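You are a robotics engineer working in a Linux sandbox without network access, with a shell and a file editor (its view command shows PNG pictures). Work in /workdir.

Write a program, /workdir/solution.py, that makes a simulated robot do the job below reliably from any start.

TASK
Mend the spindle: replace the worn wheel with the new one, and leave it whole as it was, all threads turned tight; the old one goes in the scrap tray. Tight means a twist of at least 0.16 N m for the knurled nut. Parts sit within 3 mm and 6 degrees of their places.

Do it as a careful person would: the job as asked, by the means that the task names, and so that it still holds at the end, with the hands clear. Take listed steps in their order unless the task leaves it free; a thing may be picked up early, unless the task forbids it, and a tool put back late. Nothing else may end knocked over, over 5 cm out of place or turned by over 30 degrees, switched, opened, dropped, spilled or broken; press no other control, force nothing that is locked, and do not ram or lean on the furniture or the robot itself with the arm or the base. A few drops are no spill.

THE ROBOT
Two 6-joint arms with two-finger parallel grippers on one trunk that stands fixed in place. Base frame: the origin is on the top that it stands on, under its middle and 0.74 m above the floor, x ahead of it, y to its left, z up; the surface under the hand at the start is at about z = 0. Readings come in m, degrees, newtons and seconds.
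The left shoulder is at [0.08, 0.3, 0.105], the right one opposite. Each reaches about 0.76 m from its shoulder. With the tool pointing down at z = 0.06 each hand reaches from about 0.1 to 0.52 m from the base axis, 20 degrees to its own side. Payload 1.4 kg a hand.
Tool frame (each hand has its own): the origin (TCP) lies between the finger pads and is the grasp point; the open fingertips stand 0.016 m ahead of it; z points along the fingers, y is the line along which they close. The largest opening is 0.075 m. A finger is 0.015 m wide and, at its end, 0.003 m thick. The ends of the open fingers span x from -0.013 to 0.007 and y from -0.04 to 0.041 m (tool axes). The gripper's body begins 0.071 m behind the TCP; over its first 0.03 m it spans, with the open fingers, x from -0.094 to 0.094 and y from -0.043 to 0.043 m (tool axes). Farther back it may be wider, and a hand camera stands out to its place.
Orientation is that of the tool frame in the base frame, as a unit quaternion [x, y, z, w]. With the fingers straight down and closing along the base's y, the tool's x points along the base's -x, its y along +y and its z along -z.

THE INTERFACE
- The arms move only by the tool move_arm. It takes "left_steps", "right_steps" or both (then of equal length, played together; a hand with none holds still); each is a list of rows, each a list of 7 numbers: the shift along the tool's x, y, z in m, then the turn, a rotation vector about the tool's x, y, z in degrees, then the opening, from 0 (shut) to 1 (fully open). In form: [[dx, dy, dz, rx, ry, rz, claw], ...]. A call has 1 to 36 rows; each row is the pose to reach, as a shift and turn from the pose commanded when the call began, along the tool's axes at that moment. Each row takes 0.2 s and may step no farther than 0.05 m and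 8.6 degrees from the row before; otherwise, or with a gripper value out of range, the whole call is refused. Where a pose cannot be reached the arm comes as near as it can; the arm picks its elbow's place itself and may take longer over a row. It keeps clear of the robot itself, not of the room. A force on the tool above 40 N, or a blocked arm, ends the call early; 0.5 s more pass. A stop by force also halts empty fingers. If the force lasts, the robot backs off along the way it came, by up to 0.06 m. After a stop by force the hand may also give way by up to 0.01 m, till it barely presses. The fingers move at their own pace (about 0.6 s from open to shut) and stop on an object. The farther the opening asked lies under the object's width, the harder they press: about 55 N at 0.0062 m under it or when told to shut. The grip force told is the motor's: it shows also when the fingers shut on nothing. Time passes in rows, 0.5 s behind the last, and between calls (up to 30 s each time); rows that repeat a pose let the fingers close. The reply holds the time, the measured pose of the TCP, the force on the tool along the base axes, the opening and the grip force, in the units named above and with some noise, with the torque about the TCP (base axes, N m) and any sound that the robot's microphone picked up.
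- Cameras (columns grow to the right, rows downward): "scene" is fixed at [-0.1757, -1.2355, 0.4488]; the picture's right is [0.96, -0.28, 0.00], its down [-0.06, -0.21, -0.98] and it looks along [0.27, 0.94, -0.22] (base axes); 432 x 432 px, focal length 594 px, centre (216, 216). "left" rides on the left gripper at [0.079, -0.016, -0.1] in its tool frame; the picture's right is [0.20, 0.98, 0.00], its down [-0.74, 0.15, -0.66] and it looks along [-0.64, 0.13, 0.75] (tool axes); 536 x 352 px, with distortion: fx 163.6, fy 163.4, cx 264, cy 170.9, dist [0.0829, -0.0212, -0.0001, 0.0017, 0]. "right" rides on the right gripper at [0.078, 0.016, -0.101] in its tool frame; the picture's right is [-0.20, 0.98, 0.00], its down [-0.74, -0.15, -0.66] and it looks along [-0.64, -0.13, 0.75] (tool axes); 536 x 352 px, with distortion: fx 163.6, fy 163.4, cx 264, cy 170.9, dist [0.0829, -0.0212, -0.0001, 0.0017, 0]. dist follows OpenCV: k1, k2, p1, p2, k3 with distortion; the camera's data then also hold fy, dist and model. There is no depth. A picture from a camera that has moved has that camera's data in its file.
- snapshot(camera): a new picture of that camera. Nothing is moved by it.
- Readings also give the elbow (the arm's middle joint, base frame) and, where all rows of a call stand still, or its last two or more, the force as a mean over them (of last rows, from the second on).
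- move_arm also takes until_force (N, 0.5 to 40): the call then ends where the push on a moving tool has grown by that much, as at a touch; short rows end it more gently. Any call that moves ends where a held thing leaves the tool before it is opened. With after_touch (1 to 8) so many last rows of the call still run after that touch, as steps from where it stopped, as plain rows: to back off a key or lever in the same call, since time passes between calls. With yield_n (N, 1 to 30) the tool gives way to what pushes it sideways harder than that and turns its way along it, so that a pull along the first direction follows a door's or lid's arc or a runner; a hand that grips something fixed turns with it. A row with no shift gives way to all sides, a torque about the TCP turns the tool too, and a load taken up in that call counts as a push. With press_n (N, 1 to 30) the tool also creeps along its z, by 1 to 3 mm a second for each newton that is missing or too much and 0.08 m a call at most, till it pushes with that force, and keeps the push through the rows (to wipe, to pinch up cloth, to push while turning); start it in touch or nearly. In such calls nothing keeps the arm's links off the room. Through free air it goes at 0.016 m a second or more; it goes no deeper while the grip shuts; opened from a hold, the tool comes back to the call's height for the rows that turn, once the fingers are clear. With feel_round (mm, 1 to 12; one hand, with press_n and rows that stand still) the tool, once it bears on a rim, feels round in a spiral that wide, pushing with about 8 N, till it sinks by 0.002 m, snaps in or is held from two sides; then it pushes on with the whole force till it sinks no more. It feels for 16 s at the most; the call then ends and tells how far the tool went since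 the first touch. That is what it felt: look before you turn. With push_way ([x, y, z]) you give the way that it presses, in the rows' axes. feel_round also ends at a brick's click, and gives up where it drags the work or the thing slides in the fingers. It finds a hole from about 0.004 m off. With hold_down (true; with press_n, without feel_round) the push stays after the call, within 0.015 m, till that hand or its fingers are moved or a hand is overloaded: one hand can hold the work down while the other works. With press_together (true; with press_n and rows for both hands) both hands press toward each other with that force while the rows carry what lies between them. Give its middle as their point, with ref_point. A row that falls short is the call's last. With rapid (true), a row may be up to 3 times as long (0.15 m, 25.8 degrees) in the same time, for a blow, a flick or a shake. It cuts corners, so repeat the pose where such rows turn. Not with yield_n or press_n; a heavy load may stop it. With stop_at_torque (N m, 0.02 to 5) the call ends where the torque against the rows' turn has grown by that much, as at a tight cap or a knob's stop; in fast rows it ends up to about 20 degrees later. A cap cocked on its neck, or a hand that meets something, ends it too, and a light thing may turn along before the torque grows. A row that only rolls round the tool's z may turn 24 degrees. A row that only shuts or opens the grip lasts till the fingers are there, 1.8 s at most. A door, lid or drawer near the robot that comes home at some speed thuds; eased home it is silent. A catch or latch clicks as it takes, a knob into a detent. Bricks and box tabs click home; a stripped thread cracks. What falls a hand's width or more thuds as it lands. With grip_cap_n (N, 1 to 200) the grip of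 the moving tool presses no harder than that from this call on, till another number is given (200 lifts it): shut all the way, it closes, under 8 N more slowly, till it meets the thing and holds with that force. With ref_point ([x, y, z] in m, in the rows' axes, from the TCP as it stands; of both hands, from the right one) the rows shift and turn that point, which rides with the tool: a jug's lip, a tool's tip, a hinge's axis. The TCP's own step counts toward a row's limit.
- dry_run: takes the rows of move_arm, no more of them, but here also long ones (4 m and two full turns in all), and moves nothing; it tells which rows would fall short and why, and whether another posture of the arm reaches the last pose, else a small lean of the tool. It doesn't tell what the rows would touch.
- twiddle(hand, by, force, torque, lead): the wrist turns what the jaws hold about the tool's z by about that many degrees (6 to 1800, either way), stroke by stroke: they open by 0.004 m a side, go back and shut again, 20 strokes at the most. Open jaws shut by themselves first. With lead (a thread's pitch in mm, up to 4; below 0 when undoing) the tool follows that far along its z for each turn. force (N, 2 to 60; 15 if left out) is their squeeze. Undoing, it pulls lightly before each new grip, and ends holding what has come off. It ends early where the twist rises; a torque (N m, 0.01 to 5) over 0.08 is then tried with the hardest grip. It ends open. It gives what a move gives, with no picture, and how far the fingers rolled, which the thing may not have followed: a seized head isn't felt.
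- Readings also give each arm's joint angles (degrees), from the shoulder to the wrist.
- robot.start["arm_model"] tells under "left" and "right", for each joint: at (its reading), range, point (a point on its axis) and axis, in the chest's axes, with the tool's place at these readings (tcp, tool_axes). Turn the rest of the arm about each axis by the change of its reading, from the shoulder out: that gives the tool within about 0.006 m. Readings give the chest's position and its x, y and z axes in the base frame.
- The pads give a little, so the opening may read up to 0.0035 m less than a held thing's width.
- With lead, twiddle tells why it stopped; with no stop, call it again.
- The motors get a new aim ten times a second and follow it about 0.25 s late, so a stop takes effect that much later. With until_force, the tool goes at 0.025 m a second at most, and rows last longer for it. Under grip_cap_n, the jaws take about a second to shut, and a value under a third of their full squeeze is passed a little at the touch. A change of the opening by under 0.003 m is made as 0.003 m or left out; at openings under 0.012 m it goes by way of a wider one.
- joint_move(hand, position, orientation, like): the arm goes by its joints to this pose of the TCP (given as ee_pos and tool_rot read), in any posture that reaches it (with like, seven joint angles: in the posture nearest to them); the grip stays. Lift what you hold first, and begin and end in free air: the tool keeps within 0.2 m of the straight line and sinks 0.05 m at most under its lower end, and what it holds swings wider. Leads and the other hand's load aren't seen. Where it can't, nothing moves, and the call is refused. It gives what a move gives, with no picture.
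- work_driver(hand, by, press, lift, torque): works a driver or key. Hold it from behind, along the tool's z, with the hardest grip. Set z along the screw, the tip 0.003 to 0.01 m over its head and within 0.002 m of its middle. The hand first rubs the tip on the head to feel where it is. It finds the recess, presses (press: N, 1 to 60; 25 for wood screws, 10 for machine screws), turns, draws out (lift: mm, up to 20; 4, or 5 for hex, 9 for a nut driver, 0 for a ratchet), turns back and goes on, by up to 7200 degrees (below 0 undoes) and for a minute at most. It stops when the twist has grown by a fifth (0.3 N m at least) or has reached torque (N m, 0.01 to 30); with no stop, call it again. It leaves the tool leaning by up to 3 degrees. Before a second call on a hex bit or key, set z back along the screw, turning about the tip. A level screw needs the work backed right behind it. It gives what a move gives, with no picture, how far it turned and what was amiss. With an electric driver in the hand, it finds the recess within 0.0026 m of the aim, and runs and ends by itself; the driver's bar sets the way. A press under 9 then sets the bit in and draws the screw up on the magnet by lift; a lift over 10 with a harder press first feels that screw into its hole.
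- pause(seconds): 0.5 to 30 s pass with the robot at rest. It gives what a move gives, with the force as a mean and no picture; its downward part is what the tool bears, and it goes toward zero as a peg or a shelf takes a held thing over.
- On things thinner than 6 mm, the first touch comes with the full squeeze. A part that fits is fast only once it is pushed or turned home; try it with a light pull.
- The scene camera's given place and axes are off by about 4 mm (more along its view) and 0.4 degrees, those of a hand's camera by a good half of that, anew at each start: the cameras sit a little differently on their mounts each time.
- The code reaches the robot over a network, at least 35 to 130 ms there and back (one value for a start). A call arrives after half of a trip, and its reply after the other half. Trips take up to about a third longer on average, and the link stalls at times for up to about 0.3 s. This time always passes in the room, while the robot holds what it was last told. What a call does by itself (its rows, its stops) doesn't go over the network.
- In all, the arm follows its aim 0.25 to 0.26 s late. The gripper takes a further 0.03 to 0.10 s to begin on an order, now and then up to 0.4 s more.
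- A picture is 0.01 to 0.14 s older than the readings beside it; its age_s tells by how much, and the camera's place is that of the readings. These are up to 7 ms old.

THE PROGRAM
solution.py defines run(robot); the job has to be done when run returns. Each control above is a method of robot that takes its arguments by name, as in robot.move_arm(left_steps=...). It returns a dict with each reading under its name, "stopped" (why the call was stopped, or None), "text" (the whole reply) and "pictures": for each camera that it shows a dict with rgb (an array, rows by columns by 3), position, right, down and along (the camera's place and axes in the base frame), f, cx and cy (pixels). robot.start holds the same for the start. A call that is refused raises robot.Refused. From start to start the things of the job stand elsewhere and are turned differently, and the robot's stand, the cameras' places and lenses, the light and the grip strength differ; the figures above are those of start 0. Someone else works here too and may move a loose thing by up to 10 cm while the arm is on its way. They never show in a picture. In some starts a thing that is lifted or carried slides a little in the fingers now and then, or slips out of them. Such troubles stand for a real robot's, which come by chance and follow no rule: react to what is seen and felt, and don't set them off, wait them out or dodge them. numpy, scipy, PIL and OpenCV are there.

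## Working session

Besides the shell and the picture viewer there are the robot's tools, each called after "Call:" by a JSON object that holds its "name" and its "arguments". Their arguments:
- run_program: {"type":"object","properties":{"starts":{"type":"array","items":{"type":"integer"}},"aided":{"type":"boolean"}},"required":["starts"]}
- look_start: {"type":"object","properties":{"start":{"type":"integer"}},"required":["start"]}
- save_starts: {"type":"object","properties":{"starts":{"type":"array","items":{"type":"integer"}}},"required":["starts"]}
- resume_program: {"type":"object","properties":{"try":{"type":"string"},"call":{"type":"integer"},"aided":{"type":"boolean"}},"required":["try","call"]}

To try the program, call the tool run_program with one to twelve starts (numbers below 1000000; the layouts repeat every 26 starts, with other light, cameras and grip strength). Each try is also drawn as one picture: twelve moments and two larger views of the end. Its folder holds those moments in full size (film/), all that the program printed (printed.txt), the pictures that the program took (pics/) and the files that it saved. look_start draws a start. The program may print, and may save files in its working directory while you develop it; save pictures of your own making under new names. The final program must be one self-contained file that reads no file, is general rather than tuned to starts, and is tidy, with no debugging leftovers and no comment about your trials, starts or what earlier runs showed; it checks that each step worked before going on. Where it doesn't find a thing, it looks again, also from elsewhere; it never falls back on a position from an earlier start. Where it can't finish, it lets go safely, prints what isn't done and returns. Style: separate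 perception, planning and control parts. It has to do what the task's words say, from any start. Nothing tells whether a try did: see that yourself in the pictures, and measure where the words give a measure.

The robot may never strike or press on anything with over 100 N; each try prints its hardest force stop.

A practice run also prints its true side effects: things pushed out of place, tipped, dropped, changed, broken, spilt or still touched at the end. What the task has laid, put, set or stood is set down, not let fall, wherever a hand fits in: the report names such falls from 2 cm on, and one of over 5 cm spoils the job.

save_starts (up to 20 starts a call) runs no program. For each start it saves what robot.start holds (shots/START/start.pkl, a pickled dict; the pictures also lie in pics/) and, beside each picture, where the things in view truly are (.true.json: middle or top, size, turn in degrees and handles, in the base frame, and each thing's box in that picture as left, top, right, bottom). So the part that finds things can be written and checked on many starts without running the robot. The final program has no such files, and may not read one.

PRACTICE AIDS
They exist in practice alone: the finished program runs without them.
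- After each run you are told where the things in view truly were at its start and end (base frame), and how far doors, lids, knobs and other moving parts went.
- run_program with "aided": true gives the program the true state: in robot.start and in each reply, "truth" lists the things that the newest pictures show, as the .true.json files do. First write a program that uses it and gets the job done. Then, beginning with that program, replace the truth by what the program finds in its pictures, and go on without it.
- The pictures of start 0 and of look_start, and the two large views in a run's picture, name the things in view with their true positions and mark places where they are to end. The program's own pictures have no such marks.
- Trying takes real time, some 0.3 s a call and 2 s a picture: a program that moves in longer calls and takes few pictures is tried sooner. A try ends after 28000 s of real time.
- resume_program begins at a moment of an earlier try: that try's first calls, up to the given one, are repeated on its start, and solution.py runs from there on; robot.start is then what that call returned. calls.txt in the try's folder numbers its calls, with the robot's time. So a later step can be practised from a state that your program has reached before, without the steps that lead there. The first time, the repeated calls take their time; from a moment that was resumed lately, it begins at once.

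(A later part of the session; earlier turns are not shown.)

```bash
cd /workdir && cat src/p0_head.py src/p1_solids.py src/p2_things.py
```

```text
"""Replace the worn wheel of the deburring spindle.

The file has five parts: geometry, models of the things, perception, planning and control.
Lengths are in metres and angles in degrees, unless a name or comment says otherwise.
"""
from collections import namedtuple
from contextlib import suppress
from copy import copy
from functools import cached_property
from itertools import product

import cv2
import numpy as np
from scipy.ndimage import binary_erosion, distance_transform_edt, gaussian_filter1d, maximum_filter1d
from scipy.optimize import least_squares
from scipy.sparse.csgraph import dijkstra
from scipy.spatial import ConvexHull
from scipy.spatial.transform import Rotation

# ======================================================================================
# Geometry
# ======================================================================================

EX, EY, EZ = np.eye(3)


def unit(v):
    return v / np.maximum(np.linalg.norm(v, axis=-1, keepdims=True), 1e-12)


def dot(a, b):
    return np.sum(a * b, axis=-1)


def wrap(angle):
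    return (angle + 180) % 360 - 180


def heading(v):
    return np.degrees(np.arctan2(v[..., 1], v[..., 0]))


def radial(angle):
    a = np.radians(angle)
    return np.stack([np.cos(a), np.sin(a), 0 * a], axis=-1)


def turn(vector):
    return Rotation.from_rotvec(vector, degrees=True).as_matrix()


def turn_of(matrix):
    return Rotation.from_matrix(matrix[:3, :3]).as_rotvec(degrees=True)


def pose(place=(0, 0, 0), axes=np.eye(3)):
    matrix = np.eye(4)
    matrix[:3, :3], matrix[:3, 3] = axes, place
    return matrix


def inverse(p):
    return pose(-p[:3, 3] @ p[:3, :3], p[:3, :3].T)


def apply(p, points):
    return np.asarray(points) @ p[:3, :3].T + p[:3, 3]


def motion(shift, rotation, pivot):
    """The rigid motion that turns about the pivot and then shifts."""
    axes = turn(rotation)
    return pose(np.add(shift, pivot) - axes @ pivot, axes)


def standing(place, yaw=0.0, height=0.0):
    return pose((place[0], place[1], height), turn(yaw * EZ))


def raised(p, height):
    return pose(height * EZ) @ p


def yaw_of(p):
    return heading(p[:3, 0])


def turned_to(p, yaw):
    """The pose turned about its own z axis to that yaw."""
    return p @ standing((0, 0), yaw - yaw_of(p))


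def lean(p):
    return np.degrees(np.arccos(np.clip(p[2, 2], -1, 1)))


def apart(a, b):
    """The distance and the angle between two poses."""
    return np.linalg.norm(a[:3, 3] - b[:3, 3]), np.linalg.norm(turn_of(inverse(a) @ b))


def between(a, b, step, step_angle):
    """Poses on the straight way from a (left out) to b."""
    distance, angle = apart(a, b)
    count = max(1, int(np.ceil(max(distance / step, angle / step_angle))))
    way = inverse(a) @ b
    rotation = turn_of(way)
    return [a @ pose(way[:3, 3] * s, turn(rotation * s)) for s in np.arange(1, count + 1) / count]


# ======================================================================================
# Models: the things as sets of simple solids
# ======================================================================================


def edge_rows(points, tangent, face_a, face_b):
    """Samples of an edge: the point, the edge's direction and the normals of its two faces."""
    return np.stack(np.broadcast_arrays(points, tangent, face_a, face_b), axis=1)


def spread(low, high, spacing):
    count = max(1, int(round(abs(high - low) / spacing)))
    return low + (high - low) * (np.arange(count) + 0.5) / count


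def tube_crossings(eye, rays, radius):
    """Where rays enter and leave an endless upright tube; inf and -inf if they miss it."""
    a = dot(rays[:, :2], rays[:, :2]) + 1e-12
    b = rays[:, :2] @ eye[:2]
    root = b * b - a * (eye[:2] @ eye[:2] - radius ** 2)
    half = np.where(root > 0, np.sqrt(np.abs(root)), -np.inf)
    return (-b - half) / a, (-b + half) / a


class Cylinder:
    """An upright cylinder with rounded rims. Its trust is the weight of its edges in a fit."""

    def __init__(self, colour, radius, low, high, fillet=0.0, at=(0, 0), trust=1.0):
        self.colour, self.radius, self.low, self.high = colour, radius, low, high
        self.fillet, self.centre, self.trust = fillet, np.array([*at, 0.0]), trust

    def rim(self, radius, z, outward, upward, spacing):
        out = radial(spread(-180, 180, np.degrees(spacing / radius)))
        return edge_rows(self.centre + radius * out + z * EZ, np.cross(EZ, out), outward * out, upward * EZ)

    def edges(self, eye, spacing):
        radius, low, high = self.radius - self.fillet, self.low + self.fillet, self.high - self.fillet
        rows = [self.rim(radius, high, 1, 1, spacing), self.rim(radius, low, 1, -1, spacing)]
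        away = np.linalg.norm((eye - self.centre)[:2])
        if away > self.radius and high - low > spacing:
            for side in (-1, 1):
                out = radial(heading(eye - self.centre) + side * np.degrees(np.arccos(self.radius / away)))
                points = self.centre + radius * out + np.outer(spread(low, high, spacing), EZ)
                across = 0.3 * np.cross(EZ, out)
                rows.append(edge_rows(points, EZ, out + across, out - across))
        return np.concatenate(rows)

    def hit(self, eye, rays):
        near, far = tube_crossings(eye - self.centre, rays, self.radius)
        ends = (np.array([[self.low], [self.high]]) - eye[2]) / (rays[:, 2] + 1e-12)
        near, far = np.maximum(near, ends.min(0)), np.minimum(far, ends.max(0))
        return np.where((near < far) & (near > 0), near, np.inf)


class Wall(Cylinder):
    """A piece of a thin tube, reaching `span` to either side of +x."""

    def __init__(self, colour, radius, bore, low, high, span):
        super().__init__(colour, radius, low, high)
        self.bore, self.span = bore, span

    def edges(self, eye, spacing):
        rows = np.concatenate([super().edges(eye, spacing), self.rim(self.bore, self.low, -1, -1, spacing)])
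        rows = [rows[(np.abs(heading(rows[:, 0])) < self.span) & (rows[:, 0, 2] < self.high)]]
        heights = np.outer(spread(self.low, self.high, spacing), EZ)
        for side in (-1, 1):
            out = radial(side * self.span)
            for radius, outward in ((self.radius, 1), (self.bore, -1)):
                rows.append(edge_rows(radius * out + heights, EZ, outward * out, side * np.cross(EZ, out)))
        return np.concatenate(rows)

    def hit(self, eye, rays):
        reach = np.array(tube_crossings(eye, rays, self.radius) + tube_crossings(eye, rays, self.bore))
        points = eye + np.clip(reach, -9, 9)[..., None] * rays
        on_wall = (np.abs(heading(points)) < self.span) & (points[..., 2] > self.low) & (points[..., 2] < self.high)
        return np.where(on_wall & (reach > 0), reach, np.inf).min(0)


class Hull:
    """A convex solid that only hides what lies behind it."""

    def __init__(self, corners):
        self.planes = ConvexHull(corners).equations

    def hit(self, eye, rays):
        slope = rays @ self.planes[:, :3].T + 1e-12
        reach = -(self.planes[:, :3] @ eye + self.planes[:, 3]) / slope
        near = np.where(slope < 0, reach, -np.inf).max(1)
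        far = np.where(slope > 0, reach, np.inf).min(1)
        return np.where((near < far) & (near > 0), near, np.inf)


class Box(Hull):
    """A box round the z axis with rounded edges."""

    def __init__(self, colour, half_x, half_y, low, high, fillet=0.0, trust=1.0):
        self.colour, self.fillet, self.trust = colour, fillet, trust
        self.centre, self.half = (low + high) / 2 * EZ, np.array([half_x, half_y, (high - low) / 2])
        super().__init__(self.centre + self.half * (2 * np.array(list(np.ndindex(2, 2, 2))) - 1))

    def edges(self, eye, spacing):
        core, rows = self.half - self.fillet, []
        for along, a, b in ((EX, EY, EZ), (EY, EZ, EX), (EZ, EX, EY)):
            line = np.outer(spread(-core @ along, core @ along, spacing), along)
            for face_a, face_b in ((a, b), (a, -b), (-a, b), (-a, -b)):
                rows.append(edge_rows(self.centre + core * (face_a + face_b) + line, along, face_a, face_b))
        return np.concatenate(rows)


# The spindle's frame lies on the table under the shaft; the guard is open toward its -x.
HOUSING_TOP = 0.063
SHAFT_TOP = 0.136
PIN_TOP = 0.084
PINS = ((0.016, 0.0501), (0.016, -0.0501))
PITCH = 0.0015
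THREAD_LENGTH = 0.009
HOUSING = [
    Box("housing", 0.060, 0.070, -0.01, HOUSING_TOP, 0.002),
    Box("housing", 0.062, 0.092, 0.0, 0.006, 0.0005, trust=0.6),
    Cylinder("housing", 0.019, 0.064, 0.074, trust=2),
    Cylinder("housing", 0.006, 0.06, 0.118, trust=0.3),
    Cylinder("housing", 0.005, 0.1, SHAFT_TOP, 0.001, trust=0.3),
    *(Cylinder("housing", 0.004, 0.06, PIN_TOP, at=pin, trust=0) for pin in PINS),
]

# What a search looks for first: a patch of this colour and radius at this height. Then it tries the yaws.
Mark = namedtuple("Mark", "colour radius height yaws")
Thing = namedtuple("Thing", "name solids mark")
# A part's frame lies in the middle of its foot. On the spindle the foot meets the shaft or the pins at the height
# `entry` and rests at `seat`. The pads take the part where it is `width` wide, `pad` over its foot, from the
# opening `gap` and with the tool leaning by one of `tilts`.
Part = namedtuple("Part", "name solids mark radius height entry seat width pad gap tilts upside_down", defaults=[False])

GUARD = Part(
    "guard",
    [Cylinder("orange", 0.0392, 0.0811, 0.0842, 0.0003), Wall("orange", 0.039, 0.0365, 0.0, 0.082, 122.9),
     Cylinder("dark", 0.0126, 0.089, 0.1056, 0.0015, trust=0.5),
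     *(Cylinder("orange", 0.0091, 0.0, 0.0137, 0.0005, at=pin, trust=2) for pin in PINS),
     *(Cylinder("orange", 0.0047, 0.0137, 0.0138, at=pin, trust=6) for pin in PINS)],
    Mark("orange", 0.039, 0.084, range(0, 360, 30)),
    radius=0.062, height=0.106, entry=PIN_TOP, seat=0.064, width=0.026, pad=0.097, gap=0.044, tilts=(25, 30, 35))
NUT = Part(
    "nut",
    [Cylinder("brass", 0.01655, 0.0, 0.0132, 0.0013), Cylinder("hole", 0.0055, 0.0132, 0.0133, trust=0.5)],
    Mark("brass", 0.017, 0.013, [0]),
    radius=0.017, height=0.013, entry=SHAFT_TOP, seat=0.120, width=0.034, pad=0.0105, gap=0.05, tilts=(12, 17, 22))
FLANGE = Part(
    "flange",
    [Cylinder("steel", 0.019, 0.0035, 0.0036), Cylinder("steel", 0.01275, 0.0036, 0.0141, 0.0005),
     Cylinder("dark", 0.006, 0.0141, 0.0142, trust=0.7), Cylinder("mirror", 0.019, 0.0, 0.0001, trust=0.5)],
    Mark("steel", 0.015, 0.014, [0]),
    radius=0.019, height=0.014, entry=SHAFT_TOP, seat=0.106, width=0.026, pad=0.014, gap=0.036, tilts=(17, 22, 27))
WORN_WHEEL = Part(
    "worn wheel",
    [Cylinder("dark", 0.0268, 0.0, 0.03, 0.0015, trust=0.2), Cylinder("dark", 0.0268, 0.028, 0.032, 0.0015),
     Cylinder("dark", 0.0118, 0.032, 0.0321, trust=2)],
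    Mark("dark", 0.027, 0.032, [0]),
    radius=0.027, height=0.032, entry=SHAFT_TOP, seat=0.074, width=0.054, pad=0.017, gap=0.07, tilts=(20, 26, 32))
NEW_WHEEL = WORN_WHEEL._replace(
    name="new wheel", mark=Mark("red", 0.027, 0.032, [0]), tilts=(20, 26, 32, 14, 38),
    solids=[Cylinder("red", 0.0269, 0.0, 0.032, 0.0015), Cylinder("steel", 0.0118, 0.032, 0.0321)])
STACK = (WORN_WHEEL, FLANGE, NUT, GUARD)
UPSIDE_DOWN = (
    NUT._replace(upside_down=True, pad=0.016),
    FLANGE._replace(upside_down=True, width=0.038, pad=0.014, gap=0.054,
                    solids=[Cylinder("steel", 0.019, 0.0139, 0.014), Cylinder("dark", 0.006, 0.014, 0.0141, trust=3)]))


def turned_over(part):
    return next(other for other in STACK + UPSIDE_DOWN if other.name == part.name and other is not part)


def faces(thing):
    """The ways up of a thing that a picture tells apart."""
    return (thing, turned_over(thing)) if thing.name == FLANGE.name else (thing,)


def spindle_solids(stack):
    solids = list(HOUSING)
    for part, height in stack:
        for solid in map(copy, part.solids):
            solid.low, solid.high = solid.low + height, solid.high + height
            solids.append(solid)
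    return solids


SPINDLE = Thing("spindle", spindle_solids((part, part.seat) for part in STACK),
                GUARD.mark._replace(height=GUARD.seat + GUARD.mark.height))
TRAY = Thing("tray", [Box("yellow", 0.075, 0.055, 0.0, 0.03, 0.002)], Mark("yellow", 0.07, 0.02, range(0, 180, 30)))
TRAY_FLOOR = 0.004

# The leaflet's frame lies in the middle of its front foot edge; the sheet leans back toward +x.
LEAFLET_TOP = np.array([0.134, 0.0, 0.265])
LEAFLET_HALF = 0.21
LEAFLET = [Hull([np.add(corner, side * LEAFLET_HALF * EY) for side in (-1, 1)
                 for corner in ((0, 0, -0.001), LEAFLET_TOP, (0.193, 0, -0.001))])]

# The gripper, in the tool's frame.
FULL_OPENING = 0.075
SHUT = 0.002
PAD = np.array([-0.001, 0.0, 0.008])
FINGERTIP = np.array([0.001, 0.0, 0.016])
# Straight stretches of the open fingers' outline as the hand cameras see it (mm), and their outer side along y.
FINGER_EDGES = (
    ((6.3, -41.2, 13), (6.2, -43.0, 3), -1), ((2.4, 43.2, 13), (2.2, 45.2, 3), 1),
    ((7.4, -42.9, -8), (7.4, -55.7, -40), -1), ((1.9, 47.8, -8), (2.0, 61.1, -40), 1),
    ((-21.2, -39.0, 3), (-55.0, -41.4, -35), 1), ((-21.8, 38.3, 3), (-55.6, 40.6, -35), -1),
)


def gripper_solids(opening):
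    finger = [(x, y, 0.017) for x in (0.007, -0.004) for y in (-0.001, 0.003)]
    finger += [(x, y, -0.07) for x in (0.007, -0.08) for y in (-0.001, 0.026)] + [(0.007, 0.026, -0.045)]
    fingers = [Hull([(x, side * (opening / 2 + y), z) for x, y, z in finger]) for side in (-1, 1)]
    return fingers + [Hull([(x, y, z) for x in (-0.095, 0.007) for y in (-0.05, 0.05) for z in (-0.062, -0.2)])]


def gripper_balls(opening, camera):
    """Balls (x, y, z, radius) that cover the gripper and its camera."""
    finger = ((0.001, 0.001, 0.013, 0.003), (-0.003, 0.003, 0.0, 0.006), (-0.022, 0.004, -0.012, 0.008),
              (0.0, 0.007, -0.018, 0.008), (-0.005, 0.012, -0.042, 0.014), (-0.04, 0.01, -0.04, 0.014),
              (-0.008, 0.012, -0.066, 0.016), (-0.045, 0.012, -0.07, 0.016), (-0.08, 0.012, -0.07, 0.016))
    balls = [(x, side * (opening / 2 + y), z, r) for x, y, z, r in finger for side in (-1, 1)]
    balls += [(-0.008, 0, -0.075, 0.014), (-0.08, 0, -0.075, 0.014), (-0.044, 0, -0.1, 0.04),
              (-0.044, 0, -0.14, 0.032), (-0.044, 0, -0.17, 0.036), (*camera, 0.024),
              (0.045, 0.7 * camera[1], -0.115, 0.014), (0.012, 0.3 * camera[1], -0.125, 0.014)]
    return np.array(balls)


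def half_height(part, place):
    """How high the middle of a round part is over its lowest point, if it is turned as in the pose `place`."""
    return part.radius * np.linalg.norm(place[:2, 2]) + part.height / 2 * abs(place[2, 2])


def is_round(thing):
    return len(thing.mark.yaws) == 1


def is_tipped(place):
    return lean(place) > 18


def top_of(part, place):
    """Where a fingertip from above bears on a part that lies there."""
    radius, half = part.solids[0].radius, part.mark.height / 2
    return apply(place, half * EZ) + EZ / max(np.linalg.norm(place[:2, 2]) / radius, abs(place[2, 2]) / half)


def part_balls(part):
    """Balls (x, y, z, radius) that cover a part."""
    if part is GUARD:
        balls = [(0, 0, 0.045, 0.045)] + [(*pin, 0.009, 0.011) for pin in PINS]
        return np.array(balls + [(*(0.031 * out[:2]), z, 0.012)
                                 for out in radial(np.arange(0, 360, 45)) for z in (0.01, 0.076)])
    size = part.height / 2
    return np.array([(*((part.radius - 0.8 * size) * out[:2]), size, size) for out in radial(np.arange(0, 360, 45))])
```

```bash
cd /workdir && cat src/p3_vision.py src/p4_find.py
```

```text
# ======================================================================================
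# Perception
# ======================================================================================

# Colour classes: the middle and half width of the hue, then the ranges of saturation and value.
COLOURS = {
    "table": (160, 28, 0.33, 2.0, 0.04, 2.0),
    "housing": (200, 75, -1.0, 0.34, 0.12, 2.0),
    "orange": (22, 11, 0.55, 2.0, 0.12, 2.0),
    "red": (0, 13, 0.42, 2.0, 0.10, 2.0),
    "yellow": (52, 11, 0.50, 2.0, 0.15, 2.0),
    "brass": (78, 48, 0.42, 2.0, 0.10, 2.0),
    "steel": (0, 999, -1.0, 0.33, 0.20, 2.0),
    "mirror": (130, 70, -1.0, 0.42, 0.12, 2.0),
    "paper": (0, 999, -1.0, 0.30, 0.36, 2.0),
    "dark": (0, 999, -1.0, 0.36, -1.0, 0.33),
    "hole": (0, 999, -1.0, 2.0, -1.0, 0.20),
}
# A grey also ends where it gets lighter (1) or darker (-1).
GREYS = {"steel": (1, -1), "dark": (1,)}
TABLE_RGB = np.array([0.145, 0.33, 0.268])


def within(value, low, high, softness):
    return np.clip(0.5 + np.minimum(value - low, high - value) / softness, 0, 1)


def colour_share(hsv, name):
    hue, width, s_low, s_high, v_low, v_high = COLOURS[name]
    return (within(wrap(hsv[..., 0] - hue), -width, width, 6) * within(hsv[..., 1], s_low, s_high, 0.12)
            * within(hsv[..., 2], v_low, v_high, 0.06))


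class Picture:
    """A camera picture with its lens and its given place, colour-balanced on the table top."""

    def __init__(self, data):
        self.raw = np.asarray(data["rgb"], np.float32) / 255
        self.size = np.array(self.raw.shape[1::-1])
        self.focal = np.array([data["f"], data.get("fy", data["f"])])
        self.centre = np.array([data["cx"], data["cy"]])
        self.dist = np.array(data.get("dist", np.zeros(5)), float)
        axes = Rotation.from_matrix(np.column_stack([data["right"], data["down"], data["along"]]))
        self.given = pose(data["position"], axes.as_matrix())
        self.shares = {}

    @cached_property
    def rgb(self):
        table = colour_share(cv2.cvtColor(self.raw, cv2.COLOR_RGB2HSV), "table") > 0.9
        if table.sum() < 2000:
            return self.raw
        gain = TABLE_RGB / np.median(self.raw[table], axis=0)
        return self.raw * np.float32(np.clip(gain / gain[1], 0.92, 1.08) * np.clip(gain[1], 0.75, 1.35))

    @cached_property
    def hsv(self):
        return cv2.cvtColor(cv2.GaussianBlur(self.rgb, (0, 0), 0.7), cv2.COLOR_RGB2HSV)

    def share(self, colour):
        """How far each pixel has that colour, from 0 to 1."""
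        if colour not in self.shares:
            self.shares[colour] = np.float32(colour_share(self.hsv, colour))
        return self.shares[colour]

    def project(self, points):
        """Pixels of points in the camera's frame; far outside the picture for those out of sight."""
        k1, k2, p1, p2, k3 = self.dist
        depth = np.maximum(points[..., 2], 1e-6)
        x, y = points[..., 0] / depth, points[..., 1] / depth
        r = x * x + y * y
        gain = 1 + r * (k1 + r * (k2 + r * k3))
        flat = np.stack([x * gain + 2 * p1 * x * y + p2 * (r + 2 * x * x),
                         y * gain + 2 * p2 * x * y + p1 * (r + 2 * y * y)], axis=-1)
        return np.where((r < 4)[..., None], flat * self.focal + self.centre, -999.0)

    def rays(self, pixels):
        flat = (np.reshape(pixels, (-1, 1, 2)) - self.centre) / self.focal
        flat = cv2.undistortPointsIter(flat, np.eye(3), self.dist, None, None, (cv2.TERM_CRITERIA_COUNT, 20, 0))
        return unit(np.column_stack([flat[:, 0], np.ones(len(flat))]))

    def shows(self, pixels, margin=0):
        return np.all((pixels >= margin) & (pixels <= self.size - 1 - margin), axis=-1)


def sample(image, pixels):
    return cv2.remap(image, np.float32(pixels), None, cv2.INTER_LINEAR, borderMode=cv2.BORDER_REPLICATE)


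# Visible edge samples of a model; an empty colour marks an edge with the same colour on both sides.
Outline = namedtuple("Outline", "points tangents normals colours weights")
# A thing's pose in the camera's frame, the share of its outline that was met, and in how many samples.
Fit = namedtuple("Fit", "seen support count")


def outline(picture, solids, seen, screens=()):
    """The edges of the solids that show at the pose `seen`. Screens are (solids, pose) that may hide them."""
    eye = inverse(seen)[:3, 3]
    spacing = 2.0 * np.linalg.norm(eye - 0.3 * eye[2] * EZ) / picture.focal[0]
    rows = [solid.edges(eye, spacing) for solid in solids]
    owner = np.repeat(np.arange(len(solids)), [len(r) for r in rows])
    points, tangents, face_a, face_b = np.concatenate(rows).transpose(1, 0, 2)
    view = unit(eye - points)
    facing = np.sort([dot(face_a, view), dot(face_b, view)], axis=0)
    crease = facing[0] > 0
    normals = unit(np.cross(tangents, view))
    normals *= np.where(dot(normals, face_a + face_b) < 0, -1, 1)[:, None]
    fillet = np.array([solid.fillet for solid in solids])[owner, None]
    points = points + fillet * np.where(crease[:, None], unit(face_a + face_b), normals)

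    reach = np.linalg.norm(points - eye, axis=1)
    beside = 1.6 * reach / picture.focal[0]
    colours = np.array([solid.colour for solid in solids])
    keep = (facing[1] > 0) & picture.shows(picture.project(apply(seen, points)), 3)
    for side in (-1, 1):
        rays = unit(points + side * beside[:, None] * normals - eye)
        hits = np.array([solid.hit(eye, rays) for solid in solids])
        own = np.flatnonzero(crease | (side < 0))
        hits[owner[own], own] = np.where(hits[owner[own], own] < reach[own] - 0.03, 0, reach[own])
        keep &= hits.min(0) > reach - 3 * beside
        for screen, screen_seen in screens:
            into = inverse(screen_seen) @ seen
            for solid in screen:
                keep &= solid.hit(apply(into, eye), rays @ into[:3, :3].T) > reach
    plain = crease | (np.isfinite(hits.min(0)) & (colours[hits.argmin(0)] == colours[owner]))
    weights = np.array([solid.trust for solid in solids])[owner] * np.where(plain, 0.15, 1.0)
    keep &= weights > 0
    return Outline(points[keep], tangents[keep], normals[keep], np.where(plain, "", colours[owner])[keep],
                   weights[keep])


class EdgeScan:
    """Picture profiles across an outline, and how the outline moves with the thing's pose."""

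    STEP = 0.5

    def __init__(self, picture, edges, seen, pivot, reach):
        def pixels_of(points):
            return picture.project(apply(seen, points))

        self.picture, self.edges = picture, edges
        self.pixels = pixels_of(edges.points)
        slopes = np.stack([pixels_of(edges.points + 1e-5 * axis) - self.pixels for axis in np.eye(3)], axis=2) / 1e-5
        self.along = unit(dot(slopes, edges.tangents[:, None]))
        across = self.along[:, ::-1] * [1, -1]
        self.across = across * np.sign(dot(across, dot(slopes, edges.normals[:, None])))[:, None]
        by_shift = np.einsum("ni,nij->nj", self.across, slopes)
        self.jacobian = np.hstack([by_shift, np.radians(np.cross(edges.points - pivot, by_shift))])
        self.offsets = np.arange(-reach, reach + 0.01, self.STEP)

    def profiles(self, image, rows=slice(None)):
        line = self.pixels[rows, None] + self.offsets[:, None] * self.across[rows, None]
        return sum(sample(image, line + shift * self.along[rows, None]) for shift in (-1, 0, 1)) / 3

    def colour_steps(self):
        """For each sample and offset: how clearly the edge's colour ends there."""
        steps = np.zeros((len(self.pixels), len(self.offsets)))
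        for colour in set(self.edges.colours) - {""}:
            rows = self.edges.colours == colour
            share = self.profiles(self.picture.share(colour), rows)
            steps[rows, 4:-4] = np.maximum(share[:, :-8] - share[:, 8:], 0)
            if colour in GREYS:
                light = np.log(self.profiles(self.picture.rgb, rows).mean(2) + 0.1)
                rise = np.max([sign * (light[:, 7:-1] - light[:, 1:-7]) for sign in GREYS[colour]], axis=0)
                steps[rows, 4:-4] = np.maximum(steps[rows, 4:-4], share[:, :-8] * np.clip(3 * rise - 0.2, 0, 0.9))
        return steps

    def nearest_edges(self, window):
        """The offset of the best picture edge at each sample, and how far it is believed."""
        rgb = self.profiles(self.picture.rgb)
        slope = gaussian_filter1d(rgb, 1.3, axis=1, order=1, mode="nearest") / self.STEP
        coloured = self.edges.colours != ""
        shade = unit(rgb[:, np.abs(self.offsets + 2.5) < 0.6].mean(1))[:, None] * coloured[:, None, None]
        strength = np.linalg.norm(slope - 0.65 * dot(slope, shade)[..., None] * shade, axis=2)
        belief = np.where(coloured[:, None], np.clip(2.5 * self.colour_steps() - 0.25, 0, 1), 1)
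        belief = belief * np.clip(strength / 0.015 - 0.4, 0, 1)
        peak = (strength >= maximum_filter1d(strength, 3, axis=1)) & (np.abs(self.offsets) <= 2 * window)
        best = np.argmax(peak * belief * np.sqrt(strength) * np.exp(-0.5 * (self.offsets / window) ** 2), axis=1)
        rows = np.arange(len(best))
        before, at, after = (strength[rows, best + k] for k in (-1, 0, 1))
        fine = np.clip(0.5 * (after - before) / np.maximum(2 * at - before - after, 1e-9), -1, 1)
        return self.offsets[best] + fine * self.STEP, (peak * belief)[rows, best]


def coarse_search(scan, doubt):
    """The change of pose, within about `doubt`, that best lays the outline on the colour borders."""
    rows = np.flatnonzero(scan.edges.colours != "")
    rows = rows[::max(1, len(rows) // 150)]
    steps, jacobian = scan.colour_steps()[rows] * scan.edges.weights[rows, None], scan.jacobian[rows] * doubt
    random = np.random.default_rng(0)
    mean, cover = np.zeros(6), np.eye(6)
    for blur in (4, 3, 2, 1.5, 1, 0.7):
        soft = gaussian_filter1d(steps, blur / scan.STEP, axis=1, mode="constant") * np.hypot(1, 0.6 * blur)
        soft[:, [0, -1]] = 0
        tries = mean + random.standard_normal((1200, 6)) @ np.linalg.cholesky(cover).T
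        column = np.rint((tries @ jacobian.T - scan.offsets[0]) / scan.STEP).astype(int)
        score = soft[np.arange(len(rows)), np.clip(column, 0, soft.shape[1] - 1)].mean(1) - 0.004 * dot(tries, tries)
        best = tries[np.argsort(score)[-50:]]
        mean, cover = best[-15:].mean(0), 1.3 * np.cov(best.T) + 1e-4 * np.eye(6)
    return mean * doubt


def fit_outline(picture, edges_at, guess, doubt, pivot):
    """Fit a pose to the picture. `doubt` is the guess's spread: three shifts and three turns about the pivot."""
    doubt, pivot, seen = np.asarray(doubt, float), np.asarray(pivot, float), guess
    for window in (None, 2.0, 1.5, 1.0, 0.8, 0.8):
        edges = edges_at(seen)
        coloured = edges.colours != ""
        if coloured.sum() < 8:
            return Fit(guess, 0.0, 0)
        scan = EdgeScan(picture, edges, seen, pivot, 7 if window else 40)
        if window is None:
            change = coarse_search(scan, doubt)
        else:
            offsets, belief = scan.nearest_edges(window)
            so_far = inverse(guess) @ seen
            so_far = np.concatenate([apply(so_far, pivot) - pivot, turn_of(so_far)])
            change = np.zeros(6)
            for _ in range(4):
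                miss = offsets - scan.jacobian @ change
                weighted = scan.jacobian.T * (belief * edges.weights / (1 + (2 * miss / window) ** 2) / 0.6 ** 2)
                change = np.linalg.solve(weighted @ scan.jacobian + np.diag(doubt ** -2),
                                         weighted @ offsets - so_far / doubt ** 2)
        seen = seen @ motion(change[:3], change[3:], pivot)
    met = (belief > 0.3) & (np.abs(miss) < 0.8)
    return Fit(seen, np.average(met[coloured], weights=edges.weights[coloured]), int(met[coloured].sum()))


def fit_model(picture, solids, guess, doubt, pivot=(0, 0, 0), screens=()):
    return fit_outline(picture, lambda seen: outline(picture, solids, seen, screens), guess, doubt, pivot)


def mesh(*ranges):
    return np.stack(np.meshgrid(*ranges, indexing="ij"), axis=-1)


CELL = 0.01
TABLE = mesh(np.arange(-0.1, 0.6, CELL), np.arange(-0.75, 0.75, CELL), [0.0])[:, :, 0]

# A thing with its pose on the table and in the camera's frame, and how well its outline was met.
Sighting = namedtuple("Sighting", "thing place seen support count")
WEAK, FAIR, CERTAIN = 0.45, 0.58, 0.74


class View:
    """A picture with the camera's pose and the screens, (solids, pose to the camera), that hide parts of it."""

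    def __init__(self, picture, camera, screens=()):
        self.picture, self.camera, self.screens = picture, camera, list(screens)

    def behind(self, things):
        """This view with further screens, given as (solids, place)."""
        return View(self.picture, self.camera,
                    self.screens + [(solids, inverse(self.camera) @ place) for solids, place in things])

    def pixels(self, points):
        return self.picture.project(apply(inverse(self.camera), points))

    def share(self, colour, points):
        pixels = np.rint(self.pixels(points)).astype(int)
        column, row = np.moveaxis(np.clip(pixels, 0, self.picture.size - 1), -1, 0)
        return self.picture.share(colour)[row, column] * self.picture.shows(pixels)

    def shift_to_height(self, point, height):
        """How a point that was placed by a thing's size should move along its ray, given its known height.

        The size counts more if the thing is near or the ray is flat.
        """
        ray = point - self.camera[:3, 3]
        by_size = 0.1 * np.linalg.norm(ray) * ray
        return by_size * by_size[2] * (height - point[2]) / (by_size[2] ** 2 + 0.0025 ** 2)

    def sees(self, points):
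        """Which points are in the picture and behind no screen."""
        local = apply(inverse(self.camera), points).reshape(-1, 3)
        open_to_view = self.picture.shows(self.picture.project(local), 1)
        for solids, seen in self.screens:
            eye, rays = inverse(seen)[:3, 3], unit(local) @ seen[:3, :3]
            for solid in solids:
                open_to_view &= solid.hit(eye, rays) > np.linalg.norm(local, axis=1)
        return open_to_view.reshape(points.shape[:-1])


def hand_view(picture, tool, mount, opening):
    return View(picture, tool @ mount, [(gripper_solids(opening), inverse(mount))])


def patches(view, mark, floor, region):
    """The spots in the region where the view shows the mark's colour in about the mark's size, best first."""
    spots = (TABLE[region][:, None] + mesh([0, CELL / 2], [0, CELL / 2], [floor + mark.height]).reshape(-1, 3))
    spots = spots.reshape(-1, 3)
    ring = mark.radius * radial(np.arange(0, 360, 45))
    inner = view.share(mark.colour, spots[:, None] + 0.7 * ring).mean(1)
    spots, inner = spots[inner > 0.3], inner[inner > 0.3]
    score = inner - 0.7 * view.share(mark.colour, spots[:, None] + 1.6 * ring).mean(1)
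    if mark.colour == "steel":
        # Steel hardly stands out from the housing or the paper, but the bore in it does.
        bore = view.share("dark", spots[:, None] + 0.004 * unit(ring)).mean(1)
        score += inner * (bore - 2 * view.share("dark", spots[:, None] + 0.7 * ring).mean(1))
    score *= view.sees(spots)
    found = []
    while len(found) < 3 and len(spots) and score.max() > 0.25:
        found.append(spots[score.argmax()])
        score[np.linalg.norm(spots - found[-1], axis=1) < 1.8 * mark.radius] = 0
    return found


def sight(view, thing, guess, shift, tilt=1.0):
    """Fit an upright thing whose place is known to about `shift`."""
    pivot, seen = thing.mark.height * EZ, inverse(view.camera) @ guess
    for scale in (1.0, 0.4):
        doubt = [scale * shift] * 3 + [tilt, tilt, 0.01 if is_round(thing) else scale * 10]
        seen, support, count = fit_model(view.picture, thing.solids, seen, doubt, pivot, view.screens)
        if not 0.2 < support < 0.8:
            break
    mark = apply(view.camera @ seen, pivot)
    mark += view.shift_to_height(mark, guess[2, 3] + pivot[2])
    return Sighting(thing, standing(mark, yaw_of(view.camera @ seen), mark[2] - pivot[2]), seen, support, count)


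def search(view, thing, region, floor=0.0, tilt=1.0):
    """All sightings of an upright thing in a region of the table, best first."""
    found = []
    for spot in patches(view, thing.mark, floor, region):
        shift = 0.003 + 0.12 * thing.mark.radius + 0.006 * tilt * np.linalg.norm(spot - view.camera[:3, 3])
        tries = [sight(view, thing, standing(spot, yaw, floor), shift, tilt) for yaw in thing.mark.yaws]
        found.append(max(tries, key=merit))
        if merit(found[-1]) > 90:
            break
    return sorted(filter(convincing, found), key=merit, reverse=True)


def sight_fallen(view, part, guess, floor):
    """Fit a part that has fallen on the floor and may be tipped in any way."""
    middle = part.height / 2 * EZ
    fit = Fit(inverse(view.camera) @ guess, 1.0, 0)
    for shift, angle in ((max(0.005, 0.15 * part.radius), 12.0), (0.002, 8.0)):
        if fit.support > 0.3:
            doubt = [shift] * 3 + [angle, angle, 0.01 if is_round(part) else angle]
            fit = fit_model(view.picture, part.solids, fit.seen, doubt, middle, view.screens)
    place = view.camera @ fit.seen
    if is_round(part):
        place = pose(view.shift_to_height(apply(place, middle), floor + half_height(part, place))) @ place
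    return Sighting(part, place, *fit)


def search_fallen(view, part, region, floor):
    """The sightings of a part that lies tipped in a region of the table."""
    def best_from(guesses):
        return max((sight_fallen(view, part, guess, floor) for guess in guesses), key=likelihood)

    size, found = part.solids[0].radius, []
    for spot in patches(view, part.mark._replace(radius=0.7 * size, height=size), floor, region):
        rough = best_from(pose(spot, turn(way * EZ) @ turn(-angle * EY)) @ pose(-part.mark.height / 2 * EZ)
                          for way, angle in product(range(0, 360, 40), (40, 85)))
        if rough.support > 0.35:
            found.append(best_from(rough.place @ standing((0, 0), yaw) for yaw in part.mark.yaws))
    return [sighting for sighting in found if convincing(sighting, CERTAIN)]


def convincing(sighting, least=FAIR):
    return sighting.support > least and sighting.count >= (20 if is_round(sighting.thing) else 60)


def merit(sighting):
    return sighting.support ** 2 * sighting.count


def likelihood(sighting):
    """The merit, given that a part mostly lies flat, else stands on its rim, and only seldom leans on something."""
    return merit(sighting) * np.interp(lean(sighting.place), (0, 20, 75, 90, 105), (1, 0.6, 0.6, 0.85, 0.6))


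def likeliest(sightings, thing):
    """The best of the sightings. From above both faces look alike, so the other face has to fit far better."""
    return max(sightings, key=lambda sighting: likelihood(sighting) * (3 if sighting.thing is thing else 1))


def around(point, radius):
    return np.linalg.norm(TABLE[..., :2] - point[:2], axis=-1) < radius


def bare_table(view):
    """The cells where the view shows the table top itself."""
    near = np.linalg.norm(TABLE - view.camera[:3, 3], axis=-1) < 2.6 * view.camera[2, 3]
    return near & (view.share("table", TABLE) > 0.5)


def covered_table(view, region):
    """The cells of a region where the view shows something other than the table top."""
    return region & binary_erosion(view.sees(TABLE), np.ones((3, 3))) & (view.share("table", TABLE) < 0.2)


def is_gone(view, thing, place):
    """Whether the view shows the table where most of the thing's mark should be."""
    ring = apply(place, 0.7 * thing.mark.radius * radial(np.arange(0, 360, 30)) + thing.mark.height * EZ)
    near = np.linalg.norm(ring[0] - view.camera[:3, 3]) < 0.4
    return near and np.mean(view.sees(ring) * view.share("table", ring)) > (0.25 if thing is TRAY else 0.7)


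def find_leaflet(views, x, y):
    """The place of a leaflet that stands about there, by the borders of its sheet; or None."""
    foot = np.outer(np.linspace(-0.95, 0.95, 16), LEAFLET_HALF * EY)
    side = np.outer(np.linspace(0.05, 0.95, 8), LEAFLET_TOP) + LEAFLET_HALF * EY
    border = np.vstack([foot, side, side * [1, -1, 1]])
    inward = np.repeat([unit(LEAFLET_TOP), -EY, EY], [16, 8, 8], axis=0)
    best, reach = np.array([x, y, 0.0]), np.array([0.18, 0.24, 28.0])
    for gap, counts in ((0.014, (29, 21, 17)), (0.008, (11, 11, 11)), (0.004, (11, 11, 11))):
        tries = best + reach * mesh(*(np.linspace(-1, 1, count) for count in counts)).reshape(-1, 3)
        inner, outer = (np.einsum("nij,kj->nki", turn(np.outer(tries[:, 2], EZ)), border + sign * gap * inward)
                        + tries[:, None] * [1, 1, 0] for sign in (1, -1))
        met = np.max([view.share("paper", inner) * view.share("table", outer) for view in views], axis=0)
        best, reach = tries[met.sum(1).argmax()], np.array([1.5, 3, 400]) * gap
    return standing(best, best[2]) if met.sum(1).max() > 11 else None


def find_leaflets(views, spindle):
    """The leaflet behind the spindle and those of the work places beside it."""
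    x, y = spindle[0, 3] + 0.2, spindle[1, 3]
    middle = find_leaflet(views, x, y)
    y = y if middle is None else middle[1, 3]
    beside = [find_leaflet(views, x, y + side * 3.1 * LEAFLET_HALF) for side in (-1, 1)]
    return [place for place in [middle] + beside if place is not None]


def find_mount(pictures, given):
    """A hand camera's pose on the tool, by the outline of the open fingers."""
    starts, ends, sides = (np.repeat(np.array(column, float), 16, axis=0) for column in zip(*FINGER_EDGES))
    points = (starts + np.tile(np.linspace(0, 1, 16), len(FINGER_EDGES))[:, None] * (ends - starts)) / 1000
    edges = Outline(points, unit(ends - starts), np.outer(sides, EY), np.full(len(sides), "dark"), np.ones(len(sides)))
    fits = [fit_outline(picture, lambda seen: edges, inverse(given), [0.003] * 3 + [0.25] * 3, given[:3, 3])
            for picture in pictures]
    changes = [inverse(fit.seen @ given) for fit in fits if fit.support > 0.4] or [pose()]
    return given @ pose(np.median(changes, axis=0)[:3, 3], turn(np.median(list(map(turn_of, changes)), axis=0)))


def find_spindle(views):
    """The rough place of the whole spindle, or None."""
    for view in sorted(views, key=lambda view: -view.picture.share(SPINDLE.mark.colour).sum()):
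        for sighting in search(view, SPINDLE, around(np.zeros(2), 0.6), tilt=3):
            if sighting.support > 0.66 and sighting.count > 100:
                return standing(apply(view.camera @ sighting.seen, SPINDLE.mark.height * EZ), yaw_of(sighting.place))
    return None


def find_bearing(view, mount, spindle):
    """The tool's pose in the frame of the whole spindle, or None if the view does not show enough of that."""
    sighting = sight(view, SPINDLE, spindle, 0.01, tilt=3)
    return inverse(mount @ sighting.seen) if sighting.support > 0.62 and sighting.count > 80 else None


def find_spindle_again(view, spindle, stack, tool):
    """The spindle's pose in the camera's frame, or None."""
    def fit_within(shift, angle):
        return fit_model(view.picture, spindle_solids(stack), inverse(view.camera) @ spindle, [shift] * 3 + [angle] * 3,
                         apply(inverse(spindle), tool[:3, 3]), view.screens)

    best = fit_within(0.003, 1.2)
    if best.support < 0.5:
        best = max(best, fit_within(0.009, 3.0), key=merit)
    note("    spindle", round(best.support, 2), best.count)  #dbg
    # Inside the guard the nut and the flange mirror its colour, so much of the outline may stay unmet.
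    return best.seen if best.support > 0.36 and best.count > 45 else None


def find_in_hand(view, part, mount, held):
    """The pose in the tool's frame of a part that may have slid or swung in the fingers, or None."""
    def fit_from(start, shift, angle):
        doubt = [shift] * 3 + [angle] * 3 if part is GUARD else [shift, shift / 3, shift, angle / 3, angle, 0.01]
        return fit_model(view.picture, part.solids, start, doubt, pivot, view.screens)

    guess, pivot, axis = inverse(mount) @ held, apply(inverse(held), PAD), held[1, :3]
    # The tilt of a small part hardly shows, so it is kept unless the part has clearly swung.
    give, lead = (1.0, 1.1) if part.radius > 0.02 else (0.1, 1.8)
    best = fit_from(guess, 0.001, give)
    kept = best  #dbg
    distance, angle = apart(guess, best.seen)
    if best.support < 0.75 or distance > 0.002:
        slid = fit_from(fit_from(guess, 0.005, give).seen, 0.002, give)
        best = slid if merit(slid) > 1.1 * merit(best) else best
    if best.support < 0.66 or angle > 2:
        starts = [guess @ motion(0, swing * axis, pivot) for swing in (0, -12, 12, -24, 24)]
        swung = max((fit_from(fit_from(start, 0.005, 5.0).seen, 0.002, 3.0) for start in starts), key=merit)
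        best = swung if merit(swung) > lead * merit(best) else best
    note("    in hand", [(round(f.support, 2), f.count) for f in (kept, best)[:1 + (best is not kept)]])  #dbg
    return mount @ best.seen if best.support > 0.5 else None


def find_on_spindle(view, part, spindle, heights):
    """The pose in the spindle's frame of a part that sits on it at about one of the heights, or None."""
    view = view.behind([(HOUSING[3:5], spindle)])
    fits = [fit_model(view.picture, part.solids, inverse(view.camera) @ raised(spindle, height),
                      [0.0003, 0.0003, 0.003, 1.0, 1.0, 2.0], screens=view.screens) for height in heights]
    best = max(fits, key=merit)
    place = inverse(spindle) @ view.camera @ best.seen
    note("    on spindle", part.name, round(best.support, 2), best.count, fmt(place), tru(part.name))  #dbg
    return place if best.support > 0.4 and np.linalg.norm(place[:2, 3]) < 0.003 else None
```

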